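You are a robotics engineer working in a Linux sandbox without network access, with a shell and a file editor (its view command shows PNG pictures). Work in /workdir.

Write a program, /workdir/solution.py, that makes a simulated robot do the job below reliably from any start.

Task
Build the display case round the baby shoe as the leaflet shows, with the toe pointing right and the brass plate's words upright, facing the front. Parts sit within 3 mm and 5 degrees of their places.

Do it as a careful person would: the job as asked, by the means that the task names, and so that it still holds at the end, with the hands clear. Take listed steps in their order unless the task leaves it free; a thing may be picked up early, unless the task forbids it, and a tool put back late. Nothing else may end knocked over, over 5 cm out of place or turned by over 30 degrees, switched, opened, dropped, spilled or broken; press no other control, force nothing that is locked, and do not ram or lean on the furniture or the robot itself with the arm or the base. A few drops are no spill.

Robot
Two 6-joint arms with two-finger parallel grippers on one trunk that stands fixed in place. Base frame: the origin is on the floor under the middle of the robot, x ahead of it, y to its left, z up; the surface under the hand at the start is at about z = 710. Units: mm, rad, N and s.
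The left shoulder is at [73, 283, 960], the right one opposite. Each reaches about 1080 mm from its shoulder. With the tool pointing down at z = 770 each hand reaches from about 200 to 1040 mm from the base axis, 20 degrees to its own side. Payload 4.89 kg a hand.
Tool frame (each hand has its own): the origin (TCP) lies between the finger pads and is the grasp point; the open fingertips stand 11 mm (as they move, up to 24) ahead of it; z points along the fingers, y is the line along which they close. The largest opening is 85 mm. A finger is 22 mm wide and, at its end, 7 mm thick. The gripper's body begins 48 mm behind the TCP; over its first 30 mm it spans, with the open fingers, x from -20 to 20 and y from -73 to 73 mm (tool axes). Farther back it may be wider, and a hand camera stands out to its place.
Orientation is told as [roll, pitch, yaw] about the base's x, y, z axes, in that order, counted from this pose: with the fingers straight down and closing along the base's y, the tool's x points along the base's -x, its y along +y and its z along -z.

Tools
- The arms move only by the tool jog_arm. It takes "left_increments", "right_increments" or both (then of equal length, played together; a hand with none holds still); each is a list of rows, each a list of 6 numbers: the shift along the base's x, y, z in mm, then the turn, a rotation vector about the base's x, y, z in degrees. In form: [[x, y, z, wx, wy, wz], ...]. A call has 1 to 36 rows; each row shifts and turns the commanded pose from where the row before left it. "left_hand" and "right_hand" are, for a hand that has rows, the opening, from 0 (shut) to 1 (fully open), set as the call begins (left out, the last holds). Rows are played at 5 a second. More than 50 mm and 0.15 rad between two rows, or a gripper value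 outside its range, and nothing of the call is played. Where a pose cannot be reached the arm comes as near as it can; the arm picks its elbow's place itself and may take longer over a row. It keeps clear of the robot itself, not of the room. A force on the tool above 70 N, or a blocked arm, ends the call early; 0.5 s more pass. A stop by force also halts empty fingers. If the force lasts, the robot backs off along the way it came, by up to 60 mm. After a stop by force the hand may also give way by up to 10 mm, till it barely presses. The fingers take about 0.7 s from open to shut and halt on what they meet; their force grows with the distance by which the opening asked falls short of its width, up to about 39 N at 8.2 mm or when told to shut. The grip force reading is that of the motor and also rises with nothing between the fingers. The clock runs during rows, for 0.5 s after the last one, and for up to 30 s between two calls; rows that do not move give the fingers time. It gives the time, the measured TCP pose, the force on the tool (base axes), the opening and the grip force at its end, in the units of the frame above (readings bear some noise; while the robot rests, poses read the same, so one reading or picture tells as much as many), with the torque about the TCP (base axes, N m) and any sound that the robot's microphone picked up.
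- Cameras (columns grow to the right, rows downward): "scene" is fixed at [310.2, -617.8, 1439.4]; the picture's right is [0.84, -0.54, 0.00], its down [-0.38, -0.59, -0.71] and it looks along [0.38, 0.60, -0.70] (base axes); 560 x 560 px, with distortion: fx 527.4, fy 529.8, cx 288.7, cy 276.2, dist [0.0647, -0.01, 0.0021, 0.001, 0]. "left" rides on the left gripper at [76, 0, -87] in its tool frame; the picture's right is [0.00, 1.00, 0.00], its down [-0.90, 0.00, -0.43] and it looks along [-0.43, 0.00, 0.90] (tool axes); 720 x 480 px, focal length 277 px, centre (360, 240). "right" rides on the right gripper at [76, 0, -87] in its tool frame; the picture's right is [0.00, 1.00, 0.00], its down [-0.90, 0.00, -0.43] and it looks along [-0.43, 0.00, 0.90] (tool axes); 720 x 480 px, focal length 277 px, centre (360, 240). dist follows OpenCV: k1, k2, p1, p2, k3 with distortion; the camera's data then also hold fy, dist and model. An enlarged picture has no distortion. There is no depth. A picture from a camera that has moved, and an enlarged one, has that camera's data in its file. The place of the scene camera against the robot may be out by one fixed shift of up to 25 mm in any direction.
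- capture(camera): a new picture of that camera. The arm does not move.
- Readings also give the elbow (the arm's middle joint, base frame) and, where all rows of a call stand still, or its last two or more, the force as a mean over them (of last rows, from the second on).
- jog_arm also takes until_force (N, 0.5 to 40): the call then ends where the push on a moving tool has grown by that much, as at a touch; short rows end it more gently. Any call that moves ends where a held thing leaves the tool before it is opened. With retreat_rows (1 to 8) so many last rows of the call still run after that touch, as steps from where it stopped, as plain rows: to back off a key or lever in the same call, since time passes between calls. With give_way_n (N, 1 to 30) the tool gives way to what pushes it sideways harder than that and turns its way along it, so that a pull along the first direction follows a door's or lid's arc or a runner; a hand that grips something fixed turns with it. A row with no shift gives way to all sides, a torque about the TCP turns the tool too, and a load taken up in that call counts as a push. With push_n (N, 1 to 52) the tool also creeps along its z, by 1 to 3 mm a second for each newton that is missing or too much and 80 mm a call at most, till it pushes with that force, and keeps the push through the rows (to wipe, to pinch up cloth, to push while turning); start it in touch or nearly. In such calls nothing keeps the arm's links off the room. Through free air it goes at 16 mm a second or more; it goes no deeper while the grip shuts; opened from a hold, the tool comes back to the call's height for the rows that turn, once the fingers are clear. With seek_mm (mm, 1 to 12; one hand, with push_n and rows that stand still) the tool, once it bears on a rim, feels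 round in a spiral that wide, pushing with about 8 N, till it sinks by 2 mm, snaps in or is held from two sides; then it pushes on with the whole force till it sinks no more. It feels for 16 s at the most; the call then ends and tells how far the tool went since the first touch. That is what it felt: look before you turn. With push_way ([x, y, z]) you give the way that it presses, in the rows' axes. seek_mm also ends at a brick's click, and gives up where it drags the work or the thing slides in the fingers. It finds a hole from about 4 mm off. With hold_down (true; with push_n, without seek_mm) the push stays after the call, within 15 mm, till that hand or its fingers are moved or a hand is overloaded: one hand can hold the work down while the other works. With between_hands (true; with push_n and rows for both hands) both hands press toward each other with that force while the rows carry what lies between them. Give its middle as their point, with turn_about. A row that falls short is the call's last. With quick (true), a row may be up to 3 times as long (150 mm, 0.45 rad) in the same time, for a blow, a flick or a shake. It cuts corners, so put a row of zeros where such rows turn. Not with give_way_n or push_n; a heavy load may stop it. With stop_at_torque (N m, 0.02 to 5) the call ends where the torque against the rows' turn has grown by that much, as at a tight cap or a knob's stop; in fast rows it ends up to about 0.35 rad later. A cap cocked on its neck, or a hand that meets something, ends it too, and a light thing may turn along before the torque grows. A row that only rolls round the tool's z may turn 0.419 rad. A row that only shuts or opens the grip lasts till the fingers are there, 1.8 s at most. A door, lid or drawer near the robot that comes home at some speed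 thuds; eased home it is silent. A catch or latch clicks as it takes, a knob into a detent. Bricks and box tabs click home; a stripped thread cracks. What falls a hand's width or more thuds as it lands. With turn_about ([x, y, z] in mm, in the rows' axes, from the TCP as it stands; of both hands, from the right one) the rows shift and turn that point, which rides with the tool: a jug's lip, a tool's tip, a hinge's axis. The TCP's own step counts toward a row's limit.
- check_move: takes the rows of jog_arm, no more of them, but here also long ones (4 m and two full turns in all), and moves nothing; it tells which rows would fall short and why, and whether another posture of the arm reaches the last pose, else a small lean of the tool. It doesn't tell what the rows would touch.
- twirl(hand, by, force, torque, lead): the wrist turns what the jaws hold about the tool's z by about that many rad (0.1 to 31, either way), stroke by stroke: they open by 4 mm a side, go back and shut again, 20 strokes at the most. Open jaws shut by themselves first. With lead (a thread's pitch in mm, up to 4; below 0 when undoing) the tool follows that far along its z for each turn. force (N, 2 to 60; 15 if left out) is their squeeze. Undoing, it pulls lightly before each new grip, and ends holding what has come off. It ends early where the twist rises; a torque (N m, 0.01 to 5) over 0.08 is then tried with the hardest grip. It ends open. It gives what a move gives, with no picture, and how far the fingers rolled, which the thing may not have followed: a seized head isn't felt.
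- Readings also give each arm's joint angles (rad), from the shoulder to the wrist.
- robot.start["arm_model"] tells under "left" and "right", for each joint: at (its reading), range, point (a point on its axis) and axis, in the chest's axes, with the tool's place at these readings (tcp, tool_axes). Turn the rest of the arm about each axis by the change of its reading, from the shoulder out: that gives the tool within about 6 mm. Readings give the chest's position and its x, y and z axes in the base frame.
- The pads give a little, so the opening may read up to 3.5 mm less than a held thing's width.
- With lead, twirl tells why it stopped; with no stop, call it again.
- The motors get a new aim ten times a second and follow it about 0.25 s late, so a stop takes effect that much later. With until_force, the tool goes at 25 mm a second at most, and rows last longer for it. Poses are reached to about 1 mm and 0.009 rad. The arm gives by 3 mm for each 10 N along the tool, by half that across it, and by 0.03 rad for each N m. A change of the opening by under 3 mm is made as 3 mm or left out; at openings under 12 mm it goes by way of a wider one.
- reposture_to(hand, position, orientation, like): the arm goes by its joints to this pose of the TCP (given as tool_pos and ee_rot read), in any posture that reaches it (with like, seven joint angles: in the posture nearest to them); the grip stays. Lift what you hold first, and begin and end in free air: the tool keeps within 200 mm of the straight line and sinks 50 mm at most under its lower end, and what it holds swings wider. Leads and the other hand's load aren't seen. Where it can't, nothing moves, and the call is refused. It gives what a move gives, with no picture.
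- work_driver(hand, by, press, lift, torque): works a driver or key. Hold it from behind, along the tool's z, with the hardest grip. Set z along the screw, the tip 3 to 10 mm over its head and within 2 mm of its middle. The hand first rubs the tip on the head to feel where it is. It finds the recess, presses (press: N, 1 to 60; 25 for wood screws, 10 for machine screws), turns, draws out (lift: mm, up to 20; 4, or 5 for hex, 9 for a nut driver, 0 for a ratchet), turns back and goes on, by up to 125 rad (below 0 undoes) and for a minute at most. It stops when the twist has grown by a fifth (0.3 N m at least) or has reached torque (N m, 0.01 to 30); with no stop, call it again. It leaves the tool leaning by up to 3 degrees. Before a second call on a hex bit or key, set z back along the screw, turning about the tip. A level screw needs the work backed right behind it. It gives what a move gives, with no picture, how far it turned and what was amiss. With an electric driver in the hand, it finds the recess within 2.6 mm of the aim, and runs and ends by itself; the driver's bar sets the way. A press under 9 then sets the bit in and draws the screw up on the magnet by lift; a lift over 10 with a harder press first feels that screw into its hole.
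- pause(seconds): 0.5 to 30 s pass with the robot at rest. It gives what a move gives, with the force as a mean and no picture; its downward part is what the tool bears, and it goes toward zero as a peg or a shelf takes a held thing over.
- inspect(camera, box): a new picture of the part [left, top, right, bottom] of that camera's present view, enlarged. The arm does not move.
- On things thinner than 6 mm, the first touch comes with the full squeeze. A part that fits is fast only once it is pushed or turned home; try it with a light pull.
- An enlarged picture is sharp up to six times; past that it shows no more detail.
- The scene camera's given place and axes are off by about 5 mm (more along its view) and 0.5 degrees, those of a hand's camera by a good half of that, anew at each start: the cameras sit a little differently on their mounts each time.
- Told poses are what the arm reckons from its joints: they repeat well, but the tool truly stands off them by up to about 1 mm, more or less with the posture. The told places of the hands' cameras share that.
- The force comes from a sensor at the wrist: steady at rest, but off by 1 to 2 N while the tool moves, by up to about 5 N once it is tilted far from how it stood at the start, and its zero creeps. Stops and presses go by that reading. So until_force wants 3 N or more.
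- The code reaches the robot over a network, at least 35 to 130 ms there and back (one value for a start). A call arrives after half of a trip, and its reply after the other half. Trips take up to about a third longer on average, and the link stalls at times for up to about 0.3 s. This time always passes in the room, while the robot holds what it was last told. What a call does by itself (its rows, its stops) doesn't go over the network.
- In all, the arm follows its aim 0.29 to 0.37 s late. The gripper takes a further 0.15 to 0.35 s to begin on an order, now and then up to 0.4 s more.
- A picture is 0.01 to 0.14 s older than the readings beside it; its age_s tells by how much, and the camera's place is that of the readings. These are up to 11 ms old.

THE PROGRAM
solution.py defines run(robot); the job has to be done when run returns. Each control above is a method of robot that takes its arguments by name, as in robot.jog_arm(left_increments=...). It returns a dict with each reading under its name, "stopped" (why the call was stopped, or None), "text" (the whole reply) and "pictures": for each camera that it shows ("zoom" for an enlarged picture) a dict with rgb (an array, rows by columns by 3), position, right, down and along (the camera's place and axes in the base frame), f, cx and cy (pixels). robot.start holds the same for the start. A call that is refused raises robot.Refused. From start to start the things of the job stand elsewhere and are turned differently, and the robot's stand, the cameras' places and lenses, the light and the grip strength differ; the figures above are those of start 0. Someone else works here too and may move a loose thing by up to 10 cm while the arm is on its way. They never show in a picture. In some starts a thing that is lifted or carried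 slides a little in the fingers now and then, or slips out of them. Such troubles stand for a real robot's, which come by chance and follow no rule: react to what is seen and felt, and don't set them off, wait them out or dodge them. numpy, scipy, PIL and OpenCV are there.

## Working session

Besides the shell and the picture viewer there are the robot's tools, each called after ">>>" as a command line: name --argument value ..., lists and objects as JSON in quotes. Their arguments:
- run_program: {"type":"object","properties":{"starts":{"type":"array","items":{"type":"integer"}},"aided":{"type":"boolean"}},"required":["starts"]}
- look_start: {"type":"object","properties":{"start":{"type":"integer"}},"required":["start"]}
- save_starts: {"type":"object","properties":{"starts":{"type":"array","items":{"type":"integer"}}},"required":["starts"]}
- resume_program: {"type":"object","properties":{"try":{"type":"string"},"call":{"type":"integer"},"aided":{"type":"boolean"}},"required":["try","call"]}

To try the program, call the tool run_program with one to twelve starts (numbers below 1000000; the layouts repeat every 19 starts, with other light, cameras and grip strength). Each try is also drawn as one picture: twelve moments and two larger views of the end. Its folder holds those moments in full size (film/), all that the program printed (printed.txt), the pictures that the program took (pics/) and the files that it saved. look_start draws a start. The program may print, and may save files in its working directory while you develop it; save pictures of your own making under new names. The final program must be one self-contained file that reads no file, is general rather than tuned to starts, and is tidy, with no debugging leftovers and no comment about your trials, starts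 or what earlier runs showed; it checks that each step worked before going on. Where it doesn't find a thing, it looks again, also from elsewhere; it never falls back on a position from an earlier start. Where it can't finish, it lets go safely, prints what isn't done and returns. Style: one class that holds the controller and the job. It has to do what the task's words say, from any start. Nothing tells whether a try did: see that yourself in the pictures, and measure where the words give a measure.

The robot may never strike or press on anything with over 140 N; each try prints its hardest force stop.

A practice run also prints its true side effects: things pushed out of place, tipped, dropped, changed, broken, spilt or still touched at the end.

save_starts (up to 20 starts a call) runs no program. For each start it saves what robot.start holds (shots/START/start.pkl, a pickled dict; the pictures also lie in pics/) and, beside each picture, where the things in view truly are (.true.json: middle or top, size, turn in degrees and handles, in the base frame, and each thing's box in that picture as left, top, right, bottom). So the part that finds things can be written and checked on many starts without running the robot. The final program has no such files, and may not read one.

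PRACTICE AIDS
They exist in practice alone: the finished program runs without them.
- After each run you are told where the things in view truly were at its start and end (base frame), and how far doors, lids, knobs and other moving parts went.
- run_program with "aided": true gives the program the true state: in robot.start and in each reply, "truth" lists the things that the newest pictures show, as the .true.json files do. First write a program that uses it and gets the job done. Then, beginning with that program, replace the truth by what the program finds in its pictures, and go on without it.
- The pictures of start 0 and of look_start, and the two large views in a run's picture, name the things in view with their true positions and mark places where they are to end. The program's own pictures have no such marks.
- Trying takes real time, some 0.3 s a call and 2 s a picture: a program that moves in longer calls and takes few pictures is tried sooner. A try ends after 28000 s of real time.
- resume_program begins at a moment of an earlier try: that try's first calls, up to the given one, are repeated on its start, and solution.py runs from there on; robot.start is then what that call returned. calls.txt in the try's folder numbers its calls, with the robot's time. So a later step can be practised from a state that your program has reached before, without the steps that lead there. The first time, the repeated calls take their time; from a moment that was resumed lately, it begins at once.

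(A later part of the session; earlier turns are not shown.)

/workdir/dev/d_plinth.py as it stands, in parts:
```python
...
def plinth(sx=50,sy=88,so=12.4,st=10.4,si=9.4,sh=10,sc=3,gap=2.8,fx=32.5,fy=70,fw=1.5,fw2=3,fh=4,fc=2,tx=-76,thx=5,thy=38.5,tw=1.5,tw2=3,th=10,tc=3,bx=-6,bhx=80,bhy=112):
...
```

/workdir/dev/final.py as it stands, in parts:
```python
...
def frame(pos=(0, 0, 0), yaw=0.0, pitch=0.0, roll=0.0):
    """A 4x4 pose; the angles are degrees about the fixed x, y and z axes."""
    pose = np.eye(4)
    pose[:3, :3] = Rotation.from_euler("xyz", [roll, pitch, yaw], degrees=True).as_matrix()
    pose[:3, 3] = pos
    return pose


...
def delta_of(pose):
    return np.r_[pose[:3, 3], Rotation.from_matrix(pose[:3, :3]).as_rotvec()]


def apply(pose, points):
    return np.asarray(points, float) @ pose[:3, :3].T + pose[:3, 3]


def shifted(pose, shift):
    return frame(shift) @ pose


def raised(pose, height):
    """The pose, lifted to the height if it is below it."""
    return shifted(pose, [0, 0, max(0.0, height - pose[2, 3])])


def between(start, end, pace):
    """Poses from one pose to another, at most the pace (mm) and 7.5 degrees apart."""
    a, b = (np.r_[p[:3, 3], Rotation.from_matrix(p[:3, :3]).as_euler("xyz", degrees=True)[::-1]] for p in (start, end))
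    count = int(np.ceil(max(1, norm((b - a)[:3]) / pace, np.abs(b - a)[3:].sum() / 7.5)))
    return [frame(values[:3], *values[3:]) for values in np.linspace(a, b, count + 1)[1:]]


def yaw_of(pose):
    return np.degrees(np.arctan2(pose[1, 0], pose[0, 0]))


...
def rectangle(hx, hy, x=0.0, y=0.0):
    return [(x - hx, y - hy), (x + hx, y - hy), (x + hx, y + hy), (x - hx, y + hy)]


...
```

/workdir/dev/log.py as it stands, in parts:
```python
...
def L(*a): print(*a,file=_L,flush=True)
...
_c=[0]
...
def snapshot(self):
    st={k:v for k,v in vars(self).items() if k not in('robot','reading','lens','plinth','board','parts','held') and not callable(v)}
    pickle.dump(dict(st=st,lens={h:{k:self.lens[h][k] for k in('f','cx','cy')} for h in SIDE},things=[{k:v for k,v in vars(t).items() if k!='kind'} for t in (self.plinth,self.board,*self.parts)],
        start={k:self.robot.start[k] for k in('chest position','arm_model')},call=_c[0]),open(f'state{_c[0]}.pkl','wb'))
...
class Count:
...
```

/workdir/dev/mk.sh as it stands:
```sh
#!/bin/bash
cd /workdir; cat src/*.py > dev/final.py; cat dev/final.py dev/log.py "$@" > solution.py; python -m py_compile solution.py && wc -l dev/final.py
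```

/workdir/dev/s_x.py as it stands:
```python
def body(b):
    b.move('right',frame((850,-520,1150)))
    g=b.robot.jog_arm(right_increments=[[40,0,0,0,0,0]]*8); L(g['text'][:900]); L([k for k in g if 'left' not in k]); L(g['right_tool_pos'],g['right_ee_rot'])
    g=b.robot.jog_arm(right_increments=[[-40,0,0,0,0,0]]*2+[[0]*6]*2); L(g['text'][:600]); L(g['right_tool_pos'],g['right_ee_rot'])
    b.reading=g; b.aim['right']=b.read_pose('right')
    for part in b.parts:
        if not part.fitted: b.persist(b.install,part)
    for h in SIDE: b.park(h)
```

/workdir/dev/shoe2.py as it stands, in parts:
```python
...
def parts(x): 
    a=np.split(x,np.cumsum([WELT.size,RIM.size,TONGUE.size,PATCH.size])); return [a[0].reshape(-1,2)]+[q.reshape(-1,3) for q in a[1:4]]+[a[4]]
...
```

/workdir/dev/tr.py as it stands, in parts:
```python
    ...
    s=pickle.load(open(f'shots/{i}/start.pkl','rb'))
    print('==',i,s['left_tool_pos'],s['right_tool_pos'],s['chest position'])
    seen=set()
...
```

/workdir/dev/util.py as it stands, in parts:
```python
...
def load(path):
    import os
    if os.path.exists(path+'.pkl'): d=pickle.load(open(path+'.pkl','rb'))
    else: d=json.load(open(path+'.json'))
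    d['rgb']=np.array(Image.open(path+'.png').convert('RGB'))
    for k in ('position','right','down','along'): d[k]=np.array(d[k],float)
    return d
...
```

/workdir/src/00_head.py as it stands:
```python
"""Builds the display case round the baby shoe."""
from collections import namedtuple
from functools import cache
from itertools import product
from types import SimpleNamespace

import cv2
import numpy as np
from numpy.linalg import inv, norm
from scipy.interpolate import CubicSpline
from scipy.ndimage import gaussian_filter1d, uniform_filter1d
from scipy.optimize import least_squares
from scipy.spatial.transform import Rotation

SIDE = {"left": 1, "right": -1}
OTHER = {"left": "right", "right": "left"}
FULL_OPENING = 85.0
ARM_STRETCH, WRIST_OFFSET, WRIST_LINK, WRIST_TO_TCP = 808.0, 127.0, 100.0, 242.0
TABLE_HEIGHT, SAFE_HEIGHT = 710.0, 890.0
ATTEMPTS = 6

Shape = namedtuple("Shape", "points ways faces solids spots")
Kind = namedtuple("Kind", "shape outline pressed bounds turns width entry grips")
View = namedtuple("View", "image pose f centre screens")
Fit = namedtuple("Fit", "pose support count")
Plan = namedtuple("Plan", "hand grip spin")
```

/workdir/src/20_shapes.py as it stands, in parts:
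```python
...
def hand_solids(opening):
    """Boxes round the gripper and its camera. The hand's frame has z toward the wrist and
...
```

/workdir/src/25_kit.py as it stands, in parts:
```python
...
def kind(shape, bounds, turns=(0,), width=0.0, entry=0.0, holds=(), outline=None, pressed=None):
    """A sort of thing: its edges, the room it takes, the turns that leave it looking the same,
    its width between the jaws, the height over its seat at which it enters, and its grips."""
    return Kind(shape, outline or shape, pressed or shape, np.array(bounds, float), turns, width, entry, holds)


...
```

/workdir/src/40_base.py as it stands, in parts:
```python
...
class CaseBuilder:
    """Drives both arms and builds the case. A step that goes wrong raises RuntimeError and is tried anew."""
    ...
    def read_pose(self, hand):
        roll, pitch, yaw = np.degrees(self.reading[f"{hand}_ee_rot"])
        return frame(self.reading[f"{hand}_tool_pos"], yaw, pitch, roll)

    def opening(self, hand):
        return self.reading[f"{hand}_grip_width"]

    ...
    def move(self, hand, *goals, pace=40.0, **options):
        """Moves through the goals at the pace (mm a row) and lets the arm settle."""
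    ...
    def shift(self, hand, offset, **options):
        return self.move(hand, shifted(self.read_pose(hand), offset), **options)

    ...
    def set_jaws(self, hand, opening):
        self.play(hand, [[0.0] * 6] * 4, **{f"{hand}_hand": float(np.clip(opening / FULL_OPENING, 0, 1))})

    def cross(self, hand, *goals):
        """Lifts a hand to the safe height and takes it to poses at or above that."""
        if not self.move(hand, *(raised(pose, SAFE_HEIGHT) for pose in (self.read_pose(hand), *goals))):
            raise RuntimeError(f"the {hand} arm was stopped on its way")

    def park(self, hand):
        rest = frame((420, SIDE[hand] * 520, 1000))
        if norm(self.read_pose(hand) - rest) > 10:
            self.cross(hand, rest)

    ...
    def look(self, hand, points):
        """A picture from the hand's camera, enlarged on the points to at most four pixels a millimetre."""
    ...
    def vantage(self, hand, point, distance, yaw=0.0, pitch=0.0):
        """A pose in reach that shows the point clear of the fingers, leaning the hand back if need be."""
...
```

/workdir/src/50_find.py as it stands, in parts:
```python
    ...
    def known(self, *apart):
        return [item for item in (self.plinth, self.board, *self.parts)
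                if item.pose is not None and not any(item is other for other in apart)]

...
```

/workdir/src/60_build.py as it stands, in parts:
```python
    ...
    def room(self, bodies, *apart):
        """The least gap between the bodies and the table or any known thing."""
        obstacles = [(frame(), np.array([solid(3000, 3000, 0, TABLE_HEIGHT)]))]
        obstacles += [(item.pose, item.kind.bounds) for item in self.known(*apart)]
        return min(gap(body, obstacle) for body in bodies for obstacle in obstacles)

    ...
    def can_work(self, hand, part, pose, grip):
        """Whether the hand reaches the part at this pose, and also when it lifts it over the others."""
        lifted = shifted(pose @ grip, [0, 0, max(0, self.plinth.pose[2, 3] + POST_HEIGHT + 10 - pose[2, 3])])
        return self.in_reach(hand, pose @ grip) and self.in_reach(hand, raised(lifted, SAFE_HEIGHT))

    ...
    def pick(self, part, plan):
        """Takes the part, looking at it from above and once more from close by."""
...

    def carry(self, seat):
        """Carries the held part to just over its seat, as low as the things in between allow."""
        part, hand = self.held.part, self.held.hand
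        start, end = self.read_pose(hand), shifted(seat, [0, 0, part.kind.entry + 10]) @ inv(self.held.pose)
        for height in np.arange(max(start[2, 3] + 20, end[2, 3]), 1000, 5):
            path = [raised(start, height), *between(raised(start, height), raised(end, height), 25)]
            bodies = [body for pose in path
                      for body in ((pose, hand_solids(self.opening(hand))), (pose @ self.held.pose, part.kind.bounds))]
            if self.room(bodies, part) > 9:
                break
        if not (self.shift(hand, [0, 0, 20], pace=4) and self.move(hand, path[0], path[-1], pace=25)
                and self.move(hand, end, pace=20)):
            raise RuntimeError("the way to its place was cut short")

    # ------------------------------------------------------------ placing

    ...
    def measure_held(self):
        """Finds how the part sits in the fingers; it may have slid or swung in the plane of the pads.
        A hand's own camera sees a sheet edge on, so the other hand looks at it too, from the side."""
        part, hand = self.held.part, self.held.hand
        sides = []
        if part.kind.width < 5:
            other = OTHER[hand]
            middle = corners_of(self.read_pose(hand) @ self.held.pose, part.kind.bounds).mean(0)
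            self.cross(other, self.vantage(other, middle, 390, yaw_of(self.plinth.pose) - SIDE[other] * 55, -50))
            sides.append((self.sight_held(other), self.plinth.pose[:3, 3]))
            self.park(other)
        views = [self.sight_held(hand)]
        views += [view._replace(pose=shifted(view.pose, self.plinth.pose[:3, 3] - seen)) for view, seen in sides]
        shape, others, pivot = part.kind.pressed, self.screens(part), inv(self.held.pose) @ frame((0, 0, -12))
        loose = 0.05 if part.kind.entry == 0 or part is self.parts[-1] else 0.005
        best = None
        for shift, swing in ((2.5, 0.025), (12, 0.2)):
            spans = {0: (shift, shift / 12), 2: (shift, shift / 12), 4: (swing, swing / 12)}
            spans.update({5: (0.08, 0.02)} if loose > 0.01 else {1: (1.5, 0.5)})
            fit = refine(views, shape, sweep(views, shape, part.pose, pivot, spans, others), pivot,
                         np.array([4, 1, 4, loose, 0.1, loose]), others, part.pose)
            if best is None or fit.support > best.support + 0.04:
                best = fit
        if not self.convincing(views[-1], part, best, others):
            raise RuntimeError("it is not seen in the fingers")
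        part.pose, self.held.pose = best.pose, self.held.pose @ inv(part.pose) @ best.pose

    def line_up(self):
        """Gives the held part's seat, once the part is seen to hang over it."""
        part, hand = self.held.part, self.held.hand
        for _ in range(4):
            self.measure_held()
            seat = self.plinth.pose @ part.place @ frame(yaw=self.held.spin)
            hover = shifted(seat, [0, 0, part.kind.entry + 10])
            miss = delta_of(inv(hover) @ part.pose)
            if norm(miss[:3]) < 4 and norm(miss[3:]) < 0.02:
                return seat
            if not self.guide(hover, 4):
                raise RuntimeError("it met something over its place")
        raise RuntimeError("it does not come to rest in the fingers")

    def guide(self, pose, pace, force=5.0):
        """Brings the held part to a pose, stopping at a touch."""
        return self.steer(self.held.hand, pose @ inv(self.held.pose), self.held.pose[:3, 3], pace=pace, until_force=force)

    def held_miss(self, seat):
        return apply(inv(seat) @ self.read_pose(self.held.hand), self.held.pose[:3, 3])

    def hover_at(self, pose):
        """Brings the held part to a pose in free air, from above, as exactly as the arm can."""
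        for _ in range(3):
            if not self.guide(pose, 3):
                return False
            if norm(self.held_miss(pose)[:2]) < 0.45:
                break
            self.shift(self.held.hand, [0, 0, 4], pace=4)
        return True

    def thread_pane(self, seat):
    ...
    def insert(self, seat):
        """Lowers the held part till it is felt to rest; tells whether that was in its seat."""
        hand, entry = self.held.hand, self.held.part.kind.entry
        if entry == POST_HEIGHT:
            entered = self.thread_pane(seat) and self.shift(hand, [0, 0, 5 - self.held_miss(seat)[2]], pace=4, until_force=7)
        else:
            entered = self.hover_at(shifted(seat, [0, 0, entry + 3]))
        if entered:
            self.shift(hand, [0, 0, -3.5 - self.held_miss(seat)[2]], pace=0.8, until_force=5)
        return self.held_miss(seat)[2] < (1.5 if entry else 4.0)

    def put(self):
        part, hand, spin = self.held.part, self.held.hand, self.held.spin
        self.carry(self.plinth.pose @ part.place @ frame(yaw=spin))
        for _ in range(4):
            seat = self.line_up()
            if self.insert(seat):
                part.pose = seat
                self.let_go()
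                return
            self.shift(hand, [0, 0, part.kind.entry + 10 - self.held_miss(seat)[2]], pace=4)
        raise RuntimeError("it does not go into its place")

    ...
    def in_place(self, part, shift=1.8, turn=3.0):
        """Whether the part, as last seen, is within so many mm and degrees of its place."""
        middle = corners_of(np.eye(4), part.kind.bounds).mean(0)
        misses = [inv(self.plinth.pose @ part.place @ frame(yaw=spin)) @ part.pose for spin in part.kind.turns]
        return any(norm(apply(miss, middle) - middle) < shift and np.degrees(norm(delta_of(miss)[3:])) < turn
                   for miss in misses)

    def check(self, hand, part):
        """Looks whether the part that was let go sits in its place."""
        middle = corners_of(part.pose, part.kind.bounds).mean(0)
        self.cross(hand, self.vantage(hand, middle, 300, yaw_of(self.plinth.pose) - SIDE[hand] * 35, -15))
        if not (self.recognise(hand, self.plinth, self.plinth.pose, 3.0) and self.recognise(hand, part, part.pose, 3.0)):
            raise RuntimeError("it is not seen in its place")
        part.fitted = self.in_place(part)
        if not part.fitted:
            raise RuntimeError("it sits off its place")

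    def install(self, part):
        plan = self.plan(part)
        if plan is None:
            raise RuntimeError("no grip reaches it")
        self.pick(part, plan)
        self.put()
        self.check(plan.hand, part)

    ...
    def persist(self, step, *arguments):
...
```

View /workdir/dev/b.png

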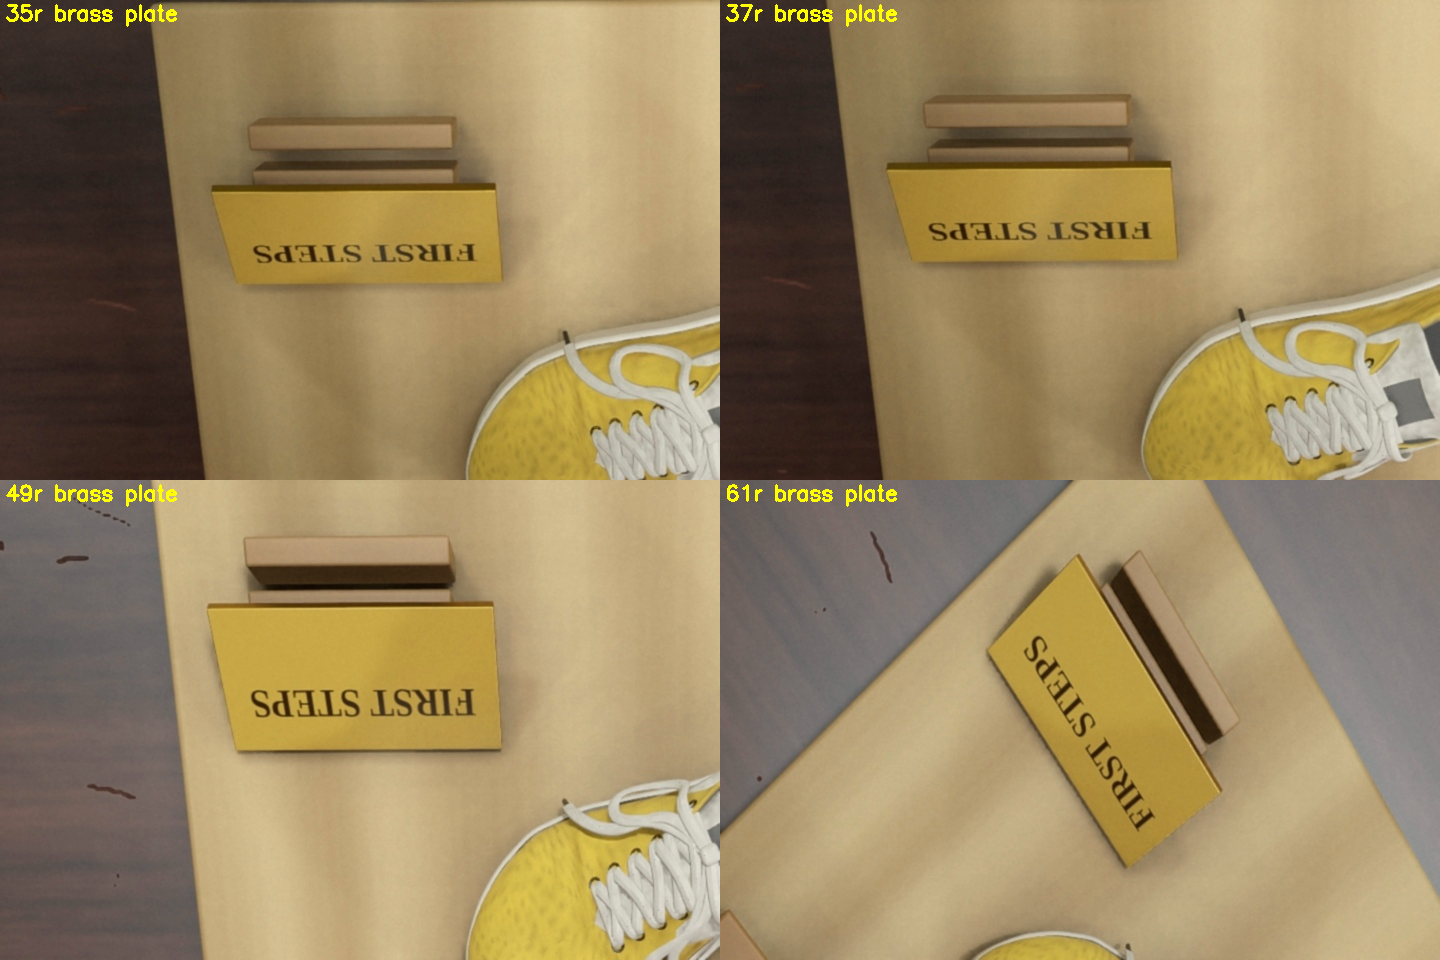

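View /workdir/runs/017_start4/film.png

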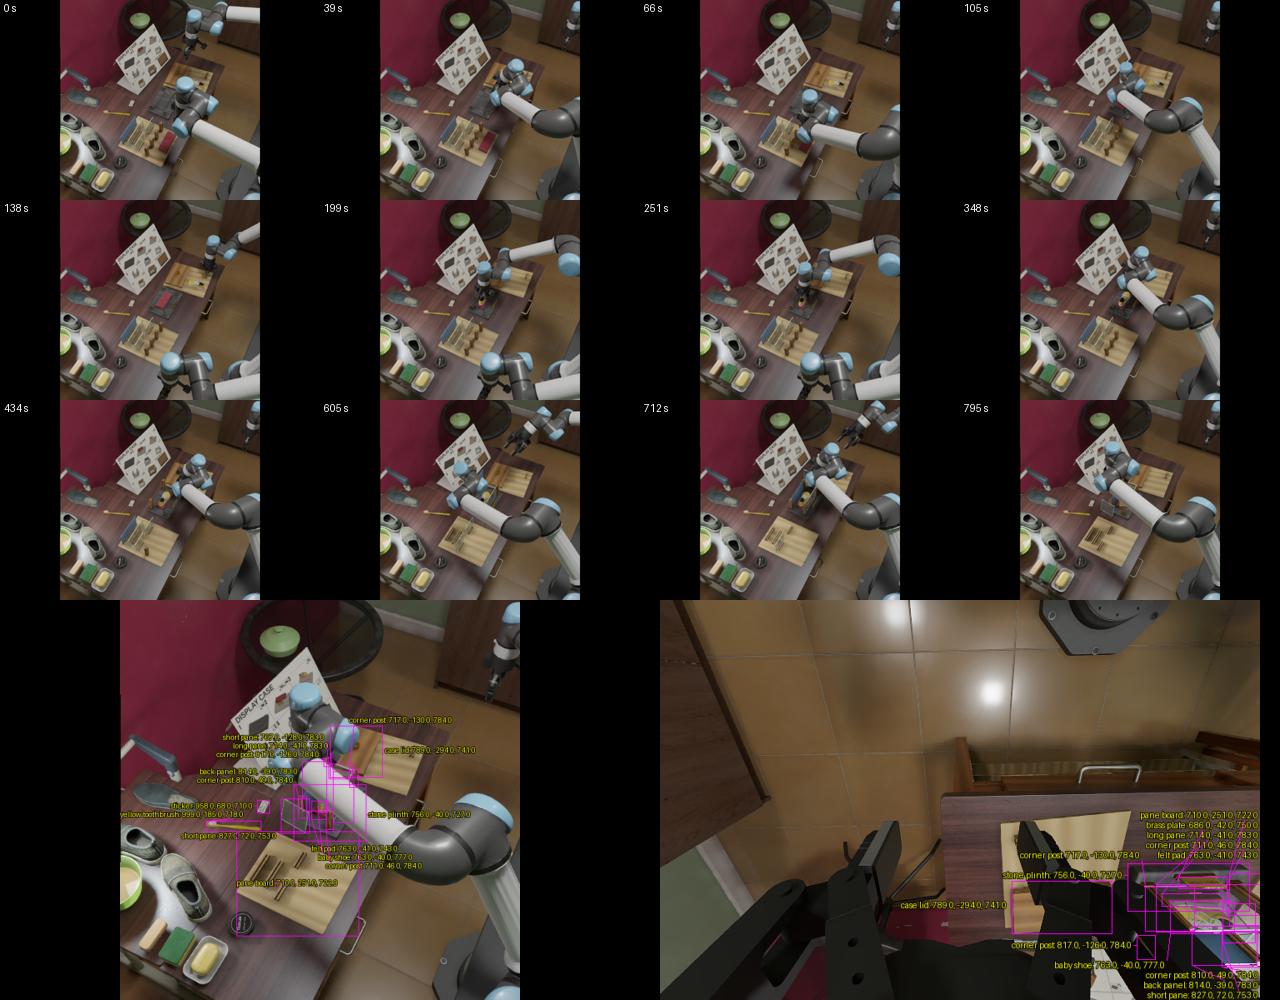

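```bash
cd /workdir && awk '/install baby shoe/{n++} n>=1&&n<=3' runs/017_start11/log.txt | cut -c1-190 | head -64; grep "baby shoe s=" runs/017_start4/log.txt runs/017_start7/log.txt | cut -c10-190; python - <<'E'
import pickle
s=pickle.load(open('/workdir/shots/0/start.pkl','rb'))
import numpy as np
for h in ('left','right'):
    m=s['arm_model'][h]
    for k,v in m.items(): print(h,k,np.round(np.array(v,float),2).tolist())
E
```

```text
> install baby shoe c122
    c124 t=223 r d=[0. 0. 0.] at [677.8 -197.2 890.0 | y114.1 t0.2] F [-0.8, 0.4, 0.6] w 65.5 right_hand=0.76 
  #45 ok  baby shoe s=0.97 n=109 p=0.87 [679.8 -195.9 717.9 | y24.5 t0.1] [-0.4  0.2  0.2 -0.   0.   0.2]
    c126 t=228 r d=[  0.12   0.39 -88.96] at [678.2 -197.1 801.6 | y114.1 t0.2] F [-0.1, 0.3, 1.4] w 65.5 
  #46 ok  baby shoe s=0.93 n=97 p=0.84 [679.9 -196.1 717.9 | y24.4 t0.1] [ 0.1 -0.2  0.  -0.  -0.  -0. ]
    c128 t=230 r d=[-0.14  0.14 -0.57] at [678.2 -197.1 801.8 | y114.1 t0.2] F [-0.1, 0.3, 1.3] w 65.5 
    c129 t=235 r d=[ -0.14   0.14 -53.87] at [678.0 -197.2 747.3 | y114.1 t0.2] F [0.0, 0.0, 0.9] w 65.5 
    c130 t=237 r d=[0. 0. 0.] at [678.6 -197.1 749.6 | y114.0 t0.3] F [0.3, -1.3, 6.5] w 36.9 right_hand=0.00 
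> line_up c133
  #47 ok  plinth s=0.96 n=423 p=0.77 [791.1 2.9 733.5 | y-3.1 t0.0] [-0.5 -0.2 -0.5  0.  -0.   0. ]
  #48 ok  baby shoe s=0.92 n=77 p=0.67 [791.4 2.0 762.9 | y-2.8 t2.6] [-0.5 -0.7  0.4 -2.3  0.8  0.4]
    c136 t=246 r d=[-0.77 -0.39 -1.46] at [789.5 2.0 792.8 | y86.0 t2.4] F [0.3, -0.4, -0.2] w 36.9 
  #49 ok  plinth s=0.96 n=443 p=0.78 [791.3 3.0 733.7 | y-3.1 t0.1] [ 0.2  0.1  0.2  0.  -0.   0. ]
  #50 ok  baby shoe s=0.91 n=76 p=0.67 [791.3 2.8 761.6 | y-3.2 t0.3] [-0.1 -0.1  0.1 -0.3  0.1 -0. ]
> insert c138
    c139 t=249 r d=[ 0.06  0.24 -6.9 ] at [789.5 2.1 786.3 | y85.9 t2.4] F [0.8, -0.3, 0.5] w 36.9 
    c140 t=251 r d=[ 0.   0.  -6.9] at [789.7 2.2 784.6 | y85.9 t2.4] F [0.1, -0.9, 1.0] w 36.9 STOP row 7 (right hand): touch
< insert True [ 0.14 -0.04  1.7 ]
    c141 t=253 r d=[0. 0. 0.] at [789.6 2.2 784.6 | y86.0 t2.4] F [-0.1, -0.8, 0.4] w 65.3 right_hand=0.76 
> check right baby shoe c143
  #51 ok  plinth s=0.96 n=733 p=0.97 [791.5 3.1 733.7 | y-3.1 t0.0] [ 0.2  0.1 -0.   0.   0.   0. ]
  #52 ok  baby shoe s=0.98 n=156 p=0.88 [790.8 3.5 753.5 | y-3.7 t0.1] [-0.5  0.5  1.9 -0.  -0.  -0.5]
! check: it sits off its place
! install: it sits off its place
> recover c146
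> install baby shoe c148
    c151 t=275 l d=[0. 0. 0.] at [788.6 3.2 889.6 | y-93.9 t0.2] F [-1.1, 0.8, 0.1] w 64.7 left_hand=0.76 
  #53 ok  baby shoe s=0.93 n=136 p=0.75 [790.9 4.8 753.7 | y-3.8 t0.1] [-0.1  1.3  0.1  0.1  0.1 -0.1]
    c153 t=279 l d=[  0.25   1.72 -52.82] at [789.3 5.3 836.3 | y-93.9 t0.2] F [0.2, 1.1, 0.4] w 64.7 
  #54 ok  baby shoe s=0.90 n=126 p=0.75 [790.7 5.2 753.7 | y-3.9 t0.1] [-0.2  0.3  0.   0.   0.  -0.1]
    c155 t=280 l d=[-0.57 -0.04  0.53] at [788.6 6.1 837.5 | y-93.9 t0.2] F [0.5, 0.7, 0.9] w 64.7 
    c156 t=285 l d=[  0.13  -0.84 -53.79] at [788.8 5.4 783.0 | y-93.9 t0.2] F [0.7, 0.7, 0.0] w 64.7 
    c157 t=287 l d=[0. 0. 0.] at [788.8 5.0 783.9 | y-94.0 t0.1] F [0.8, 0.2, 2.6] w 35.9 left_hand=0.00 
> line_up c160
  #55 ok  plinth s=0.96 n=418 p=0.95 [790.8 3.3 733.6 | y-3.1 t0.1] [-0.8  0.1 -0.   0.  -0.   0. ]
  #56 ok  baby shoe s=0.88 n=80 p=0.67 [790.2 4.0 759.3 | y-1.8 t1.0] [-0.9  0.7 -2.1  0.6  0.7  1.5]
    c163 t=295 l d=[ 0.12 -0.3   2.33] at [789.2 3.2 793.6 | y-94.4 t1.0] F [0.2, 1.1, -0.1] w 35.9 
  #57 ok  plinth s=0.95 n=420 p=0.96 [790.9 3.1 733.5 | y-3.1 t0.1] [ 0.1 -0.2 -0.1 -0.   0.   0. ]
  #58 ok  baby shoe s=0.92 n=78 p=0.75 [789.6 3.6 761.4 | y-4.1 t0.9] [-1.2 -0.1  0.1 -0.3  0.9 -1.2]
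    c166 t=297 l d=[ 0.75 -0.69  0.06] at [790.7 1.9 794.1 | y-93.9 t1.7] F [-0.1, 0.9, -0.4] w 35.6 
  #59 ok  plinth s=0.95 n=439 p=0.97 [791.0 3.2 733.5 | y-3.1 t0.1] [ 0.1  0.1  0.  -0.  -0.   0. ]
  #60 ok  baby shoe s=0.89 n=76 p=0.75 [791.5 2.5 761.7 | y-3.6 t0.1] [-0.1 -0.1 -0.2 -0.1 -0.  -0.1]
> insert c168
    c169 t=300 l d=[-0.55  0.76 -7.19] at [789.8 2.5 786.6 | y-93.4 t1.7] F [-0.4, -0.5, 0.3] w 35.6 
    c170 t=302 l d=[ 0.    0.   -6.19] at [789.2 2.6 784.4 | y-93.5 t1.8] F [0.0, 1.4, 0.6] w 35.6 STOP row 8 (left hand): touch
< insert True [-0.91  0.05  0.49]
    c171 t=304 l d=[0. 0. 0.] at [789.3 2.6 784.4 | y-93.0 t1.5] F [0.4, 0.5, -0.4] w 65.3 left_hand=0.76 
> check left baby shoe c173
  #61 ok  plinth s=0.94 n=730 p=0.97 [791.0 2.8 733.4 | y-3.1 t0.1] [ 0.  -0.3 -0.1 -0.   0.  -0. ]
  #62 ok  baby shoe s=0.96 n=162 p=0.82 [790.7 1.7 752.9 | y-3.3 t0.1] [-0.2 -1.5  1.4  0.1  0.  -0.2]
! check: it sits off its place
! install: it sits off its place
> recover c176
> install baby shoe c178
    c180 t=320 l d=[0. 0. 0.] at [788.9 1.9 890.2 | y-93.1 t0.3] F [0.0, 0.9, -0.5] w 65.3 left_hand=0.76 
  #63 ok  baby shoe s=0.88 n=136 p=0.78 [790.8 2.2 753.6 | y-3.3 t0.1] [0.1 0.5 0.6 0.1 0.  0. ]
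    c182 t=323 l d=[ -0.06   0.39 -53.49] at [788.9 1.8 836.8 | y-93.0 t0.3] F [-0.5, 1.1, 0.6] w 65.3 
  #64 ok  baby shoe s=0.90 n=126 p=0.72 [790.9 2.8 753.5 | y-3.4 t0.1] [ 0.   0.5 -0.   0.   0.  -0.1]
    c184 t=325 l d=[ 0.01  1.01 -0.11] at [788.6 3.4 836.5 | y-93.5 t0.4] F [0.1, 0.9, 0.0] w 65.3 
    c185 t=330 l d=[  0.31  -0.59 -52.96] at [788.9 3.0 784.1 | y-93.5 t0.4] F [-0.2, 1.0, 0.9] w 65.3 
    c186 t=332 l d=[0. 0. 0.] at [788.8 2.9 784.6 | y-93.6 t0.5] F [0.0, 1.4, 2.9] w 35.1 left_hand=0.00 
> line_up c189
  #65 ok  plinth s=0.94 n=420 p=0.97 [791.0 3.0 733.7 | y-3.1 t0.1] [-0.   0.2  0.3  0.  -0.  -0. ]
  #66 ok  baby shoe s=0.93 n=75 p=0.74 [789.7 3.3 760.1 | y-2.0 t1.5] [-1.3  0.5 -1.5  0.9  1.   1. ]
start4/log.txt:  #9 ok  baby shoe s=0.97 n=153 p=0.80 [635.3 -277.0 719.1 | y88.1 t0.1] 
start4/log.txt:  #40 ok  baby shoe s=0.88 n=136 p=0.85 [635.0 -276.6 719.2 | y88.2 t0.2] [0.3 0.3 0.1 0.1 0.  0.1]
start4/log.txt:  #41 ok  baby shoe s=0.88 n=128 p=0.79 [634.7 -276.4 719.4 | y88.2 t0.3] [ 0.2  0.3  0.2  0.1  0.  -0. ]
start4/log.txt:  #43 ok  baby shoe s=0.90 n=82 p=0.71 [762.4 -39.8 763.7 | y3.8 t0.9] [-1.2  1.   0.3 -0.   0.9  1.6]
start4/log.txt:  #45 ok  baby shoe s=0.95 n=80 p=0.70 [763.4 -37.8 761.5 | y1.2 t2.3] [-0.4  1.2 -1.   2.2  0.1 -0.6]
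start4/log.txt:  #47 ok  baby shoe s=0.93 n=80 p=0.72 [763.4 -40.3 763.3 | y2.2 t0.6] [ 0.3  0.2 -0.2 -0.2 -0.3  0.1]
start4/log.txt:  #49 ok  baby shoe s=0.99 n=156 p=0.89 [765.3 -43.5 753.5 | y1.0 t0.0] [ 1.6 -3.5  0.3  0.1 -0.  -1.1]
start4/log.txt:  #50 ok  baby shoe s=0.93 n=106 p=0.89 [765.3 -45.3 756.2 | y0.8 t0.1] [-0.  -1.8  2.7 -0.1 -0.  -0.2]
start4/log.txt:  #51 ok  baby shoe s=0.95 n=96 p=0.90 [765.6 -45.3 755.6 | y0.7 t0.2] [ 0.3 -0.  -0.6 -0.1 -0.  -0. ]
start4/log.txt:  #53 ok  baby shoe s=0.84 n=77 p=0.90 [764.8 -41.0 762.9 | y0.2 t3.6] [ 1.  -0.8 -0.1 -1.5 -3.3 -1.7]
start4/log.txt:  #55 ok  baby shoe s=0.86 n=78 p=0.90 [762.5 -39.2 762.9 | y2.9 t0.8] [-0.8  0.3 -0.   0.2  0.9  0.8]
start4/log.txt:  #57 ok  baby shoe s=0.90 n=79 p=0.87 [762.3 -39.5 764.1 | y3.5 t2.7] [-1.4  0.1 -0.   0.3  2.6  1.6]
start4/log.txt:  #59 ok  baby shoe s=0.90 n=79 p=0.88 [763.0 -39.2 762.7 | y2.1 t0.3] [-0.1 -0.3 -0.1  0.1  0.1  0. ]
start4/log.txt:  #61 ok  baby shoe s=0.99 n=157 p=0.89 [763.1 -38.0 754.8 | y2.0 t0.1] [-0.4  1.8  1.7 -0.  -0.   0. ]
start4/log.txt:  #62 ok  baby shoe s=0.94 n=105 p=0.89 [763.7 -38.9 756.1 | y1.4 t0.2] [ 0.6 -0.9  1.3 -0.1 -0.  -0.6]
start4/log.txt:  #63 ok  baby shoe s=0.95 n=96 p=0.89 [763.4 -39.2 755.7 | y1.4 t0.2] [-0.2 -0.3 -0.4 -0.1 -0.  -0. ]
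start4/log.txt:  #65 ok  baby shoe s=0.91 n=79 p=0.89 [762.8 -38.5 761.1 | y3.0 t0.3] [-0.1  1.3 -1.7 -0.3 -0.4  1.1]
start4/log.txt:  #67 ok  baby shoe s=0.99 n=156 p=0.89 [762.6 -38.9 753.5 | y1.4 t0.1] [-1.1  0.8  0.5  0.   0.  -0.6]
start7/log.txt:  #9 ok  baby shoe s=0.99 n=155 p=0.88 [734.0 -113.0 718.0 | y-149.2 t0.1] 
start7/log.txt:  #48 ok  baby shoe s=0.93 n=109 p=0.84 [734.6 -112.9 718.2 | y-149.3 t0.1] [-0.5  0.1  0.2 -0.  -0.  -0.1]
start7/log.txt:  #49 ok  baby shoe s=0.91 n=97 p=0.86 [734.8 -112.7 718.3 | y-149.4 t0.0] [-0.2 -0.1  0.1 -0.  -0.  -0.1]
start7/log.txt:  #51 ok  baby shoe s=0.87 n=78 p=0.70 [774.7 117.7 762.5 | y-2.7 t2.5] [ 0.1  0.2  0.6 -1.5 -1.8 -1.9]
start7/log.txt:  #53 ok  baby shoe s=0.95 n=78 p=0.75 [774.2 118.0 763.0 | y-0.1 t1.7] [-1.   0.2  0.   0.3  1.3  0.9]
start7/log.txt:  #55 ok  baby shoe s=0.91 n=78 p=0.75 [774.6 117.7 762.4 | y-0.5 t0.6] [-0.3  0.1 -0.   0.1  0.3  0.1]
start7/log.txt:  #57 ok  baby shoe s=0.99 n=156 p=0.93 [775.5 117.6 752.4 | y-0.5 t0.1] [ 0.5 -0.3  0.   0.1  0.   0.4]
left at [-0.09, 0.24, 0.0, 1.51, 1.75, 1.57, -0.09]
left range [[-2.97, 2.97], [-1.66, 1.95], [0.0, 0.0], [0.03, 2.86], [-1.15, 4.76], [-2.97, 2.97], [-3.05, 3.05]]
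left point [[60.0, 420.0, 0.0], [72.9, 282.6, 0.0], [72.9, 282.6, 0.0], [161.1, 422.5, 412.8], [545.0, 458.6, 342.2], [556.9, 332.2, 342.2], [656.6, 341.4, 242.3]]
left axis [[0.0, 0.0, -1.0], [-0.09, 1.0, 0.0], [0.0, 0.0, 0.0], [-0.09, 1.0, 0.0], [0.09, -1.0, 0.0], [1.0, 0.09, 0.0], [-0.0, 0.0, 1.0]]
left slides [0.0, 0.0, 0.0, 0.0, 0.0, 0.0, 0.0]
left tcp [656.7, 341.3, 100.2]
left tool_axes [[-1.0, 0.0, -0.0], [0.0, 1.0, -0.0], [0.0, -0.0, -1.0]]
right at [0.35, 0.21, 0.0, 1.6, 1.81, 1.57, 0.35]
right range [[-2.97, 2.97], [-1.66, 1.95], [0.0, 0.0], [0.03, 2.86], [-1.15, 4.76], [-2.97, 2.97], [-3.05, 3.05]]
right point [[60.0, -420.0, 0.0], [13.2, -290.2, 0.0], [13.2, -290.2, 0.0], [142.4, -382.9, 415.3], [500.6, -253.8, 322.0], [457.6, -134.3, 322.0], [551.5, -100.3, 221.9]]
right axis [[0.0, 0.0, 1.0], [-0.34, 0.94, 0.0], [0.0, 0.0, 0.0], [-0.34, 0.94, 0.0], [0.34, -0.94, 0.0], [-0.94, -0.34, 0.0], [-0.0, 0.0, -1.0]]
right slides [0.0, 0.0, 0.0, 0.0, 0.0, 0.0, 0.0]
right tcp [551.2, -100.2, 79.8]
right tool_axes [[-1.0, 0.0, 0.0], [0.0, 1.0, 0.0], [-0.0, 0.0, -1.0]]
```

```bash
cd /workdir && for r in 4 7; do awk '/install back panel/{n++} /install right pane/{n=0} n==1' runs/017_start$r/log.txt | sed -n '/line_up/,$p' | grep -v plinth | cut -c1-170 | head -24; echo; done; awk '/install right pane/{n++} n==1' runs/017_start7/log.txt | sed -n '/line_up/,$p' | grep -v plinth | cut -c1-170 | head -16
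```

```text
> line_up c319
  #103 ok  back panel s=1.00 n=404 p=0.75 [813.5 -38.4 844.2 | y1.7 t0.7] [-0.1  0.6  0.1  0.1 -0.2 -0.2]
> insert c325
    c326 t=575 l d=[ 0.21  1.94 -5.53] at [811.9 -0.8 934.3 | y-87.4 t27.2] F [0.0, -0.7, -0.3] w 2.9 
    c328 t=577 l d=[ 0.01 -0.76 -3.53] at [811.7 -2.4 934.8 | y-87.7 t26.9] F [-0.1, 0.0, -0.4] w 2.9 
    c330 t=580 l d=[ 0.27  0.32 -4.06] at [812.5 -2.0 935.5 | y-87.7 t26.9] F [-0.4, 0.2, 0.0] w 2.9 
    c332 t=584 l d=[ 0.   0.  -6.5] at [812.2 -1.1 932.4 | y-87.6 t26.9] F [-0.1, -0.5, -0.2] w 2.9 
    c333 t=585 l d=[-0.1   2.8  -0.01] at [811.9 1.1 932.4 | y-87.7 t26.9] F [0.3, -0.6, -0.4] w 2.9 
    c334 t=587 l d=[ 0.  0. -6.] at [812.1 1.0 931.7 | y-87.7 t26.8] F [0.0, -1.1, 1.4] w 2.9 STOP row 5 (left hand): touch
< insert False [  0.33   1.51 102.63]
> line_up c335
  #106 ok  back panel s=1.00 n=404 p=0.71 [813.3 -37.8 844.3 | y2.2 t1.7] [ 0.  -0.4 -0.1  0.  -0.  -0. ]
    c342 t=600 l d=[-0.01 -3.82  1.48] at [812.4 -2.6 940.5 | y-88.3 t25.6] F [-0.1, -0.3, -0.5] w 2.9 
  #109 ok  back panel s=1.00 n=404 p=0.71 [812.9 -38.9 844.7 | y1.6 t0.4] [-0.4  0.2 -0.3  0.   0.1  0. ]
> insert c348
    c349 t=614 l d=[-0.21  1.43 -5.64] at [812.4 -1.0 934.7 | y-87.7 t26.8] F [0.3, -0.5, 0.1] w 2.9 
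    c351 t=617 l d=[-0.43 -0.63 -3.37] at [811.7 -1.7 935.1 | y-87.7 t26.7] F [0.2, -0.8, -0.1] w 2.9 
    c352 t=619 l d=[ 0.   0.  -6.5] at [811.7 -1.8 929.0 | y-87.7 t26.7] F [0.3, -0.6, 0.2] w 2.9 
    c353 t=621 l d=[-0.1  2.8 -0. ] at [811.6 0.5 928.7 | y-87.7 t26.7] F [0.2, -1.0, -0.1] w 2.9 
    c354 t=623 l d=[ 0.  0. -6.] at [811.2 0.2 922.8 | y-87.7 t26.7] F [-0.2, -0.3, -0.1] w 2.9 
    c355 t=625 l d=[ 1.16 -2.93 -3.36] at [812.9 -1.8 920.0 | y-87.7 t25.5] F [0.1, -0.2, 0.0] w 2.9 
    c356 t=630 l d=[  0.     0.   -84.69] at [812.5 -2.0 836.0 | y-87.8 t25.5] F [-0.3, -0.1, 0.2] w 2.9 
    c357 t=633 l d=[ 0.    0.   -9.19] at [812.6 -1.9 830.5 | y-87.8 t25.4] F [0.1, -0.7, 0.9] w 2.9 STOP row 13 (left hand): touch
< insert True [0.57 0.58 0.15]

> line_up c319
  #93 ok  back panel s=0.98 n=358 p=0.71 [826.3 119.3 830.3 | y-0.9 t0.7] [  0.4   2.2 -13.3   0.3  -0.5  -0. ]
    c326 t=615 l d=[-0.2  -1.32 13.15] at [826.4 150.6 953.4 | y-91.2 t25.4] F [0.2, -0.9, -0.2] w 2.9 
  #96 ok  back panel s=0.99 n=379 p=0.69 [825.0 115.7 844.8 | y-1.4 t0.3] [ 0.1 -0.8  0.5 -0.1 -0.   0. ]
> insert c332
    c333 t=628 l d=[ 0.4   2.64 -6.19] at [826.8 153.5 947.1 | y-90.7 t27.1] F [-0.4, -1.4, 0.4] w 2.9 
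    c335 t=631 l d=[-0.8  -0.28 -3.68] at [825.5 153.2 947.3 | y-90.7 t27.1] F [-0.1, -0.8, 0.0] w 2.9 
    c337 t=634 l d=[ 0.3   0.02 -3.98] at [825.5 153.0 947.7 | y-90.7 t27.1] F [-0.5, -0.9, 0.7] w 2.9 
    c339 t=638 l d=[ 0.   0.  -6.5] at [825.5 153.1 945.4 | y-90.7 t27.1] F [-0.5, -1.3, 1.5] w 2.9 
    c340 t=640 l d=[ 0.04  2.8  -0.  ] at [825.6 156.2 945.7 | y-90.7 t27.1] F [-0.3, -1.2, 1.4] w 2.9 
    c341 t=641 l d=[ 0.  0. -6.] at [825.7 156.1 945.4 | y-90.8 t26.8] F [-0.3, -1.3, 1.4] w 2.9 STOP row 4 (left hand): touch
< insert False [  0.06   1.96 103.6 ]
> line_up c342
  #99 ok  back panel s=1.00 n=375 p=0.69 [825.4 118.0 844.0 | y-0.8 t2.1] [-0.   0.5  0.   0.1  0.  -0. ]
    c349 t=656 l d=[ 0.54 -5.01  1.08] at [826.8 150.9 952.4 | y-90.6 t25.4] F [-0.6, -0.9, 0.1] w 2.9 
  #102 ok  back panel s=0.99 n=376 p=0.70 [825.8 116.5 843.5 | y-0.8 t0.2] [-0.  -0.2 -0.3 -0.   0.1 -0.1]
> insert c355
    c356 t=669 l d=[-0.24  2.34 -5.5 ] at [826.6 152.9 948.1 | y-90.7 t26.6] F [-0.1, -1.2, -0.1] w 2.9 
    c358 t=672 l d=[-0.14  0.14 -3.8 ] at [825.9 153.2 947.6 | y-90.8 t27.2] F [-0.3, -1.3, 0.3] w 2.9 
    c359 t=674 l d=[ 0.   0.  -6.5] at [825.9 153.0 940.8 | y-90.8 t27.2] F [-0.1, -0.8, 0.2] w 2.9 
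    c360 t=676 l d=[ 0.04  2.8  -0.01] at [826.4 156.0 941.5 | y-90.8 t27.2] F [-0.8, -1.4, 0.0] w 2.9 
    c361 t=678 l d=[ 0.  0. -6.] at [826.7 156.2 935.6 | y-90.8 t27.2] F [-0.1, -1.3, 0.4] w 2.9 
    c362 t=681 l d=[-0.31 -5.26 -4.07] at [825.6 150.9 931.1 | y-90.6 t25.3] F [-0.5, -0.9, 0.2] w 2.9 
    c363 t=686 l d=[  0.     0.   -83.57] at [826.2 150.6 847.1 | y-90.7 t25.3] F [0.1, -0.8, -0.1] w 2.9 

> line_up c381
  #109 ok  right pane s=0.87 n=328 p=0.50 [772.8 30.0 838.5 | y88.6 t0.7] [ 0.1  1.9 -6.1  0.7 -0.1 -0.4]
    c388 t=734 l d=[0.26 0.09 5.24] at [764.9 29.8 947.5 | y-0.9 t25.4] F [-0.1, -1.7, -1.9] w 2.9 
  #112 ok  right pane s=0.88 n=330 p=0.50 [774.1 30.2 844.0 | y89.0 t0.3] [-0.   0.2  0.4 -0.1  0.  -0.1]
> insert c394
    c395 t=747 l d=[-4.48  0.16 -5.37] at [760.5 30.2 942.2 | y-0.7 t28.5] F [0.0, -2.0, -0.6] w 2.9 
    c397 t=750 l d=[ 0.47  0.38 -4.38] at [761.2 31.0 942.1 | y-0.7 t28.5] F [-0.2, -1.6, -1.2] w 2.9 
    c399 t=753 l d=[ 0.07 -0.62 -2.98] at [760.7 30.0 942.7 | y-0.7 t28.5] F [0.2, -1.5, -0.5] w 2.9 
    c401 t=756 l d=[ 0.   0.  -6.5] at [761.0 30.3 940.1 | y-0.7 t28.5] F [-0.6, -1.4, -0.6] w 2.9 
    c402 t=758 l d=[-2.8   0.05 -0.  ] at [758.7 29.9 940.3 | y-0.7 t28.5] F [0.1, -1.9, -0.8] w 2.9 
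    c403 t=761 l d=[ 0.  0. -6.] at [758.8 30.0 934.2 | y-0.7 t28.5] F [-0.5, -1.5, -1.0] w 2.9 
    c404 t=763 l d=[ 6.41 -0.02 -8.06] at [764.5 30.2 925.7 | y-0.8 t25.6] F [0.0, -1.5, -1.0] w 2.9 
    c405 t=768 l d=[  0.     0.   -83.58] at [764.4 30.0 841.7 | y-0.8 t25.6] F [-0.3, -1.8, -0.4] w 2.9 
    c406 t=771 l d=[ 0.    0.   -8.08] at [764.6 29.8 838.9 | y-0.8 t25.6] F [-0.5, -1.5, -0.1] w 2.9 STOP row 10 (left hand): touch
< insert False [-0.18  0.38  1.78]
> line_up c407
```

```bash
cd /workdir && python - <<'E'
import re
p='src/60_build.py'; s=open(p).read()
s=s.replace('''        for _ in range(3):
            if not self.guide(pose, 3):
                return False
            if norm(self.held_miss(pose)[:2]) < 0.45:
                break
            self.shift(self.held.hand, [0, 0, 4], pace=4)
        return True
''','''        for again in range(3):
            if again:
                self.shift(self.held.hand, [0, 0, 4], pace=4)
            if not self.guide(pose, 3):
                return False
            if norm(self.held_miss(pose)[:2]) < 0.45:
                break
        return True
''')
s=s.replace("< (1.5 if entry else 4.0)","< (2.8 if entry else 4.0)")
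a=s.index('    def carry(self, seat):'); b=s.index('    # ------------------------------------------------------------ placing')
s=s[:a]+'''    def route(self, goal):
        """Poses of the hand that take the held part to the goal, rising as the things on the way call for."""
        part, hand = self.held.part, self.held.hand
        start, end = self.read_pose(hand), goal @ inv(self.held.pose)
        steps = [start, *between(start, shifted(end, [0, 0, start[2, 3] - end[2, 3]]), 20)]
        heights, height = [], start[2, 3]
        for pose in steps:
            while height < 1100 and self.room([(raised(pose, height), hand_solids(self.opening(hand))),
                                               (raised(pose, height) @ self.held.pose, part.kind.bounds)], part) < HEADROOM:
                height += 3
            heights.append(height)
        return [raised(pose, height) for pose, height in zip(steps, heights[1:] + [max(height, end[2, 3])])] + [end]

    def carry(self, goal):
        hand, path = self.held.hand, self.route(goal)
        if not (self.shift(hand, [0, 0, 18], pace=4) and self.move(hand, *path, pace=20)):
            raise RuntimeError("the way to its place was cut short")

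'''+s[b:]
s=s.replace("self.carry(self.plinth.pose @ part.place @ frame(yaw=spin))","self.carry(self.plinth.pose @ part.place @ frame((0, 0, part.kind.entry + HEADROOM + 1), spin))")
s=s.replace('''            hover = shifted(seat, [0, 0, part.kind.entry + 10])
            miss = delta_of(inv(hover) @ part.pose)
            if norm(miss[:3]) < 4 and norm(miss[3:]) < 0.02:''','''            hover = shifted(seat, [0, 0, part.kind.entry + 12])
            miss = delta_of(inv(hover) @ part.pose)
            if norm(miss[:2]) < 4 and abs(miss[2]) < 9 and norm(miss[3:]) < 0.02:''')
s=s.replace("POST_HEIGHT + 10 - pose[2, 3]","POST_HEIGHT + HEADROOM - pose[2, 3]")
s=s.replace("        if part.kind.width < 5:\n            other","        if part.kind.width < 5 or part.kind.entry == 0:\n            other")
s=s.replace('''        return any(norm(apply(miss, middle) - middle) < shift and np.degrees(norm(delta_of(miss)[3:])) < turn
''','''        return any(norm((apply(miss, middle) - middle) * [1, 1, 0.6]) < shift and np.degrees(norm(delta_of(miss)[3:])) < turn
''')
s=s.replace("        self.cross(hand, self.vantage(hand, middle, 300, yaw_of(self.plinth.pose) - SIDE[hand] * 35, -15))",
"        side = np.sign(part.place[1, 3]) or SIDE[hand]\n        self.cross(hand, self.vantage(hand, middle, 300, yaw_of(self.plinth.pose) - side * 35, -15))")
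open(p,'w').write(s)
p='src/00_head.py'; s=open(p).read()
s=s.replace("TABLE_HEIGHT, SAFE_HEIGHT = 710.0, 890.0","TABLE_HEIGHT, SAFE_HEIGHT, HEADROOM = 710.0, 890.0, 17.0")
open(p,'w').write(s)
E
cat > dev/collect2.py <<'E'

# ---- data collection: test drops
def sample(b,part,hand,where,tag):
    b.set_jaws(hand,85); b.held=None; b.cross(hand); b.park(OTHER[hand])
    c=np.r_[where[:2,3],735]; V=[]; tr={}
    for yaw,pitch in ((0,0),(0,-35),(50,-25),(100,-20),(-50,-25),(-95,-20)):
        pose=b.vantage(hand,c,330,-SIDE[hand]*yaw,pitch)
        if pose is None: continue
        try: b.cross(hand,pose)
        except RuntimeError: continue
        v=b.look(hand,[(x,y,z) for x,y in rectangle(135,135,*c[:2]) for z in (710,790)])
        V.append((cv2.imencode('.jpg',np.clip(v.image+.5,0,255).astype(np.uint8),[1,97])[1],*v[1:]))
        for t in _T: tr[(t['name'],round(t['centre'][0]/4),round(t['centre'][1]/4))]=t
    part.pose=None
    pickle.dump(dict(views=V,name=part.name,where=where,hand=hand,truth=list(tr.values()),table=b.table,
        things={t.name:t.pose for t in b.known()},fitted=[t.name for t in b.parts if t.fitted],call=_c[0]),open(f'drop_{tag}_{part.name.replace(" ","_")}.pkl','wb'))
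    snapshot(b); L('SAMPLE',part.name,tag,_c[0])
def test_drop(b,part,rng):
    plan=b.plan(part); b.pick(part,plan); hand=plan.hand
    path=b.route(b.plinth.pose@part.place@frame((0,0,part.kind.entry+HEADROOM+1),plan.spin))
    P_=[]; cur=shifted(b.read_pose(hand),[0,0,18])
    for g in path: P_+=between(cur,g,20); cur=g
    k=int(rng.integers(1,len(P_)))
    if b.shift(hand,[0,0,18],pace=4) and b.move(hand,*P_[:k],pace=21):
        w=b.read_pose(hand)@b.held.pose
        b.move(hand,*P_[k:k+4],pace=21,**{hand+'_hand':(part.kind.width+8)/85})
    else: w=b.read_pose(hand)@b.held.pose
    sample(b,part,hand,w,'t')
def run(robot):
    t=_time.time(); b=CaseBuilder(Count(robot)); rng=np.random.default_rng(int(abs(robot.start['left_tool_pos'][0]*100+robot.start['right_tool_pos'][1]*7)))
    try:
        b.persist(b.survey); b.persist(b.pull_plinth)
        if rng.random()<0.36: drop={1,2,*range(int(rng.integers(3,5)),7)}; last=7
        else: drop={*range(int(rng.choice([7,7,7,8])),12)}; last=12
        for i,part in enumerate(b.parts[:last]):
            for attempt in range(3):
                try:
                    if i in drop: test_drop(b,part,rng)
                    else: b.install(part)
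                    break
                except Exception as e:
                    L('EXC',part.name,repr(e))
                    if b.held is not None:
                        h=b.held.hand; sample(b,part,h,b.read_pose(h)@b.held.pose,'n'); break
                    for h in SIDE: b.cross(h)
                    if 'reaches' in str(e) or 'place' in str(e): break
    except Exception: L(traceback.format_exc()); print(traceback.format_exc()[-150:])
    L('real',_time.time()-t)
E
dev/mk.sh dev/collect2.py
```

```text
1094 dev/final.py
```

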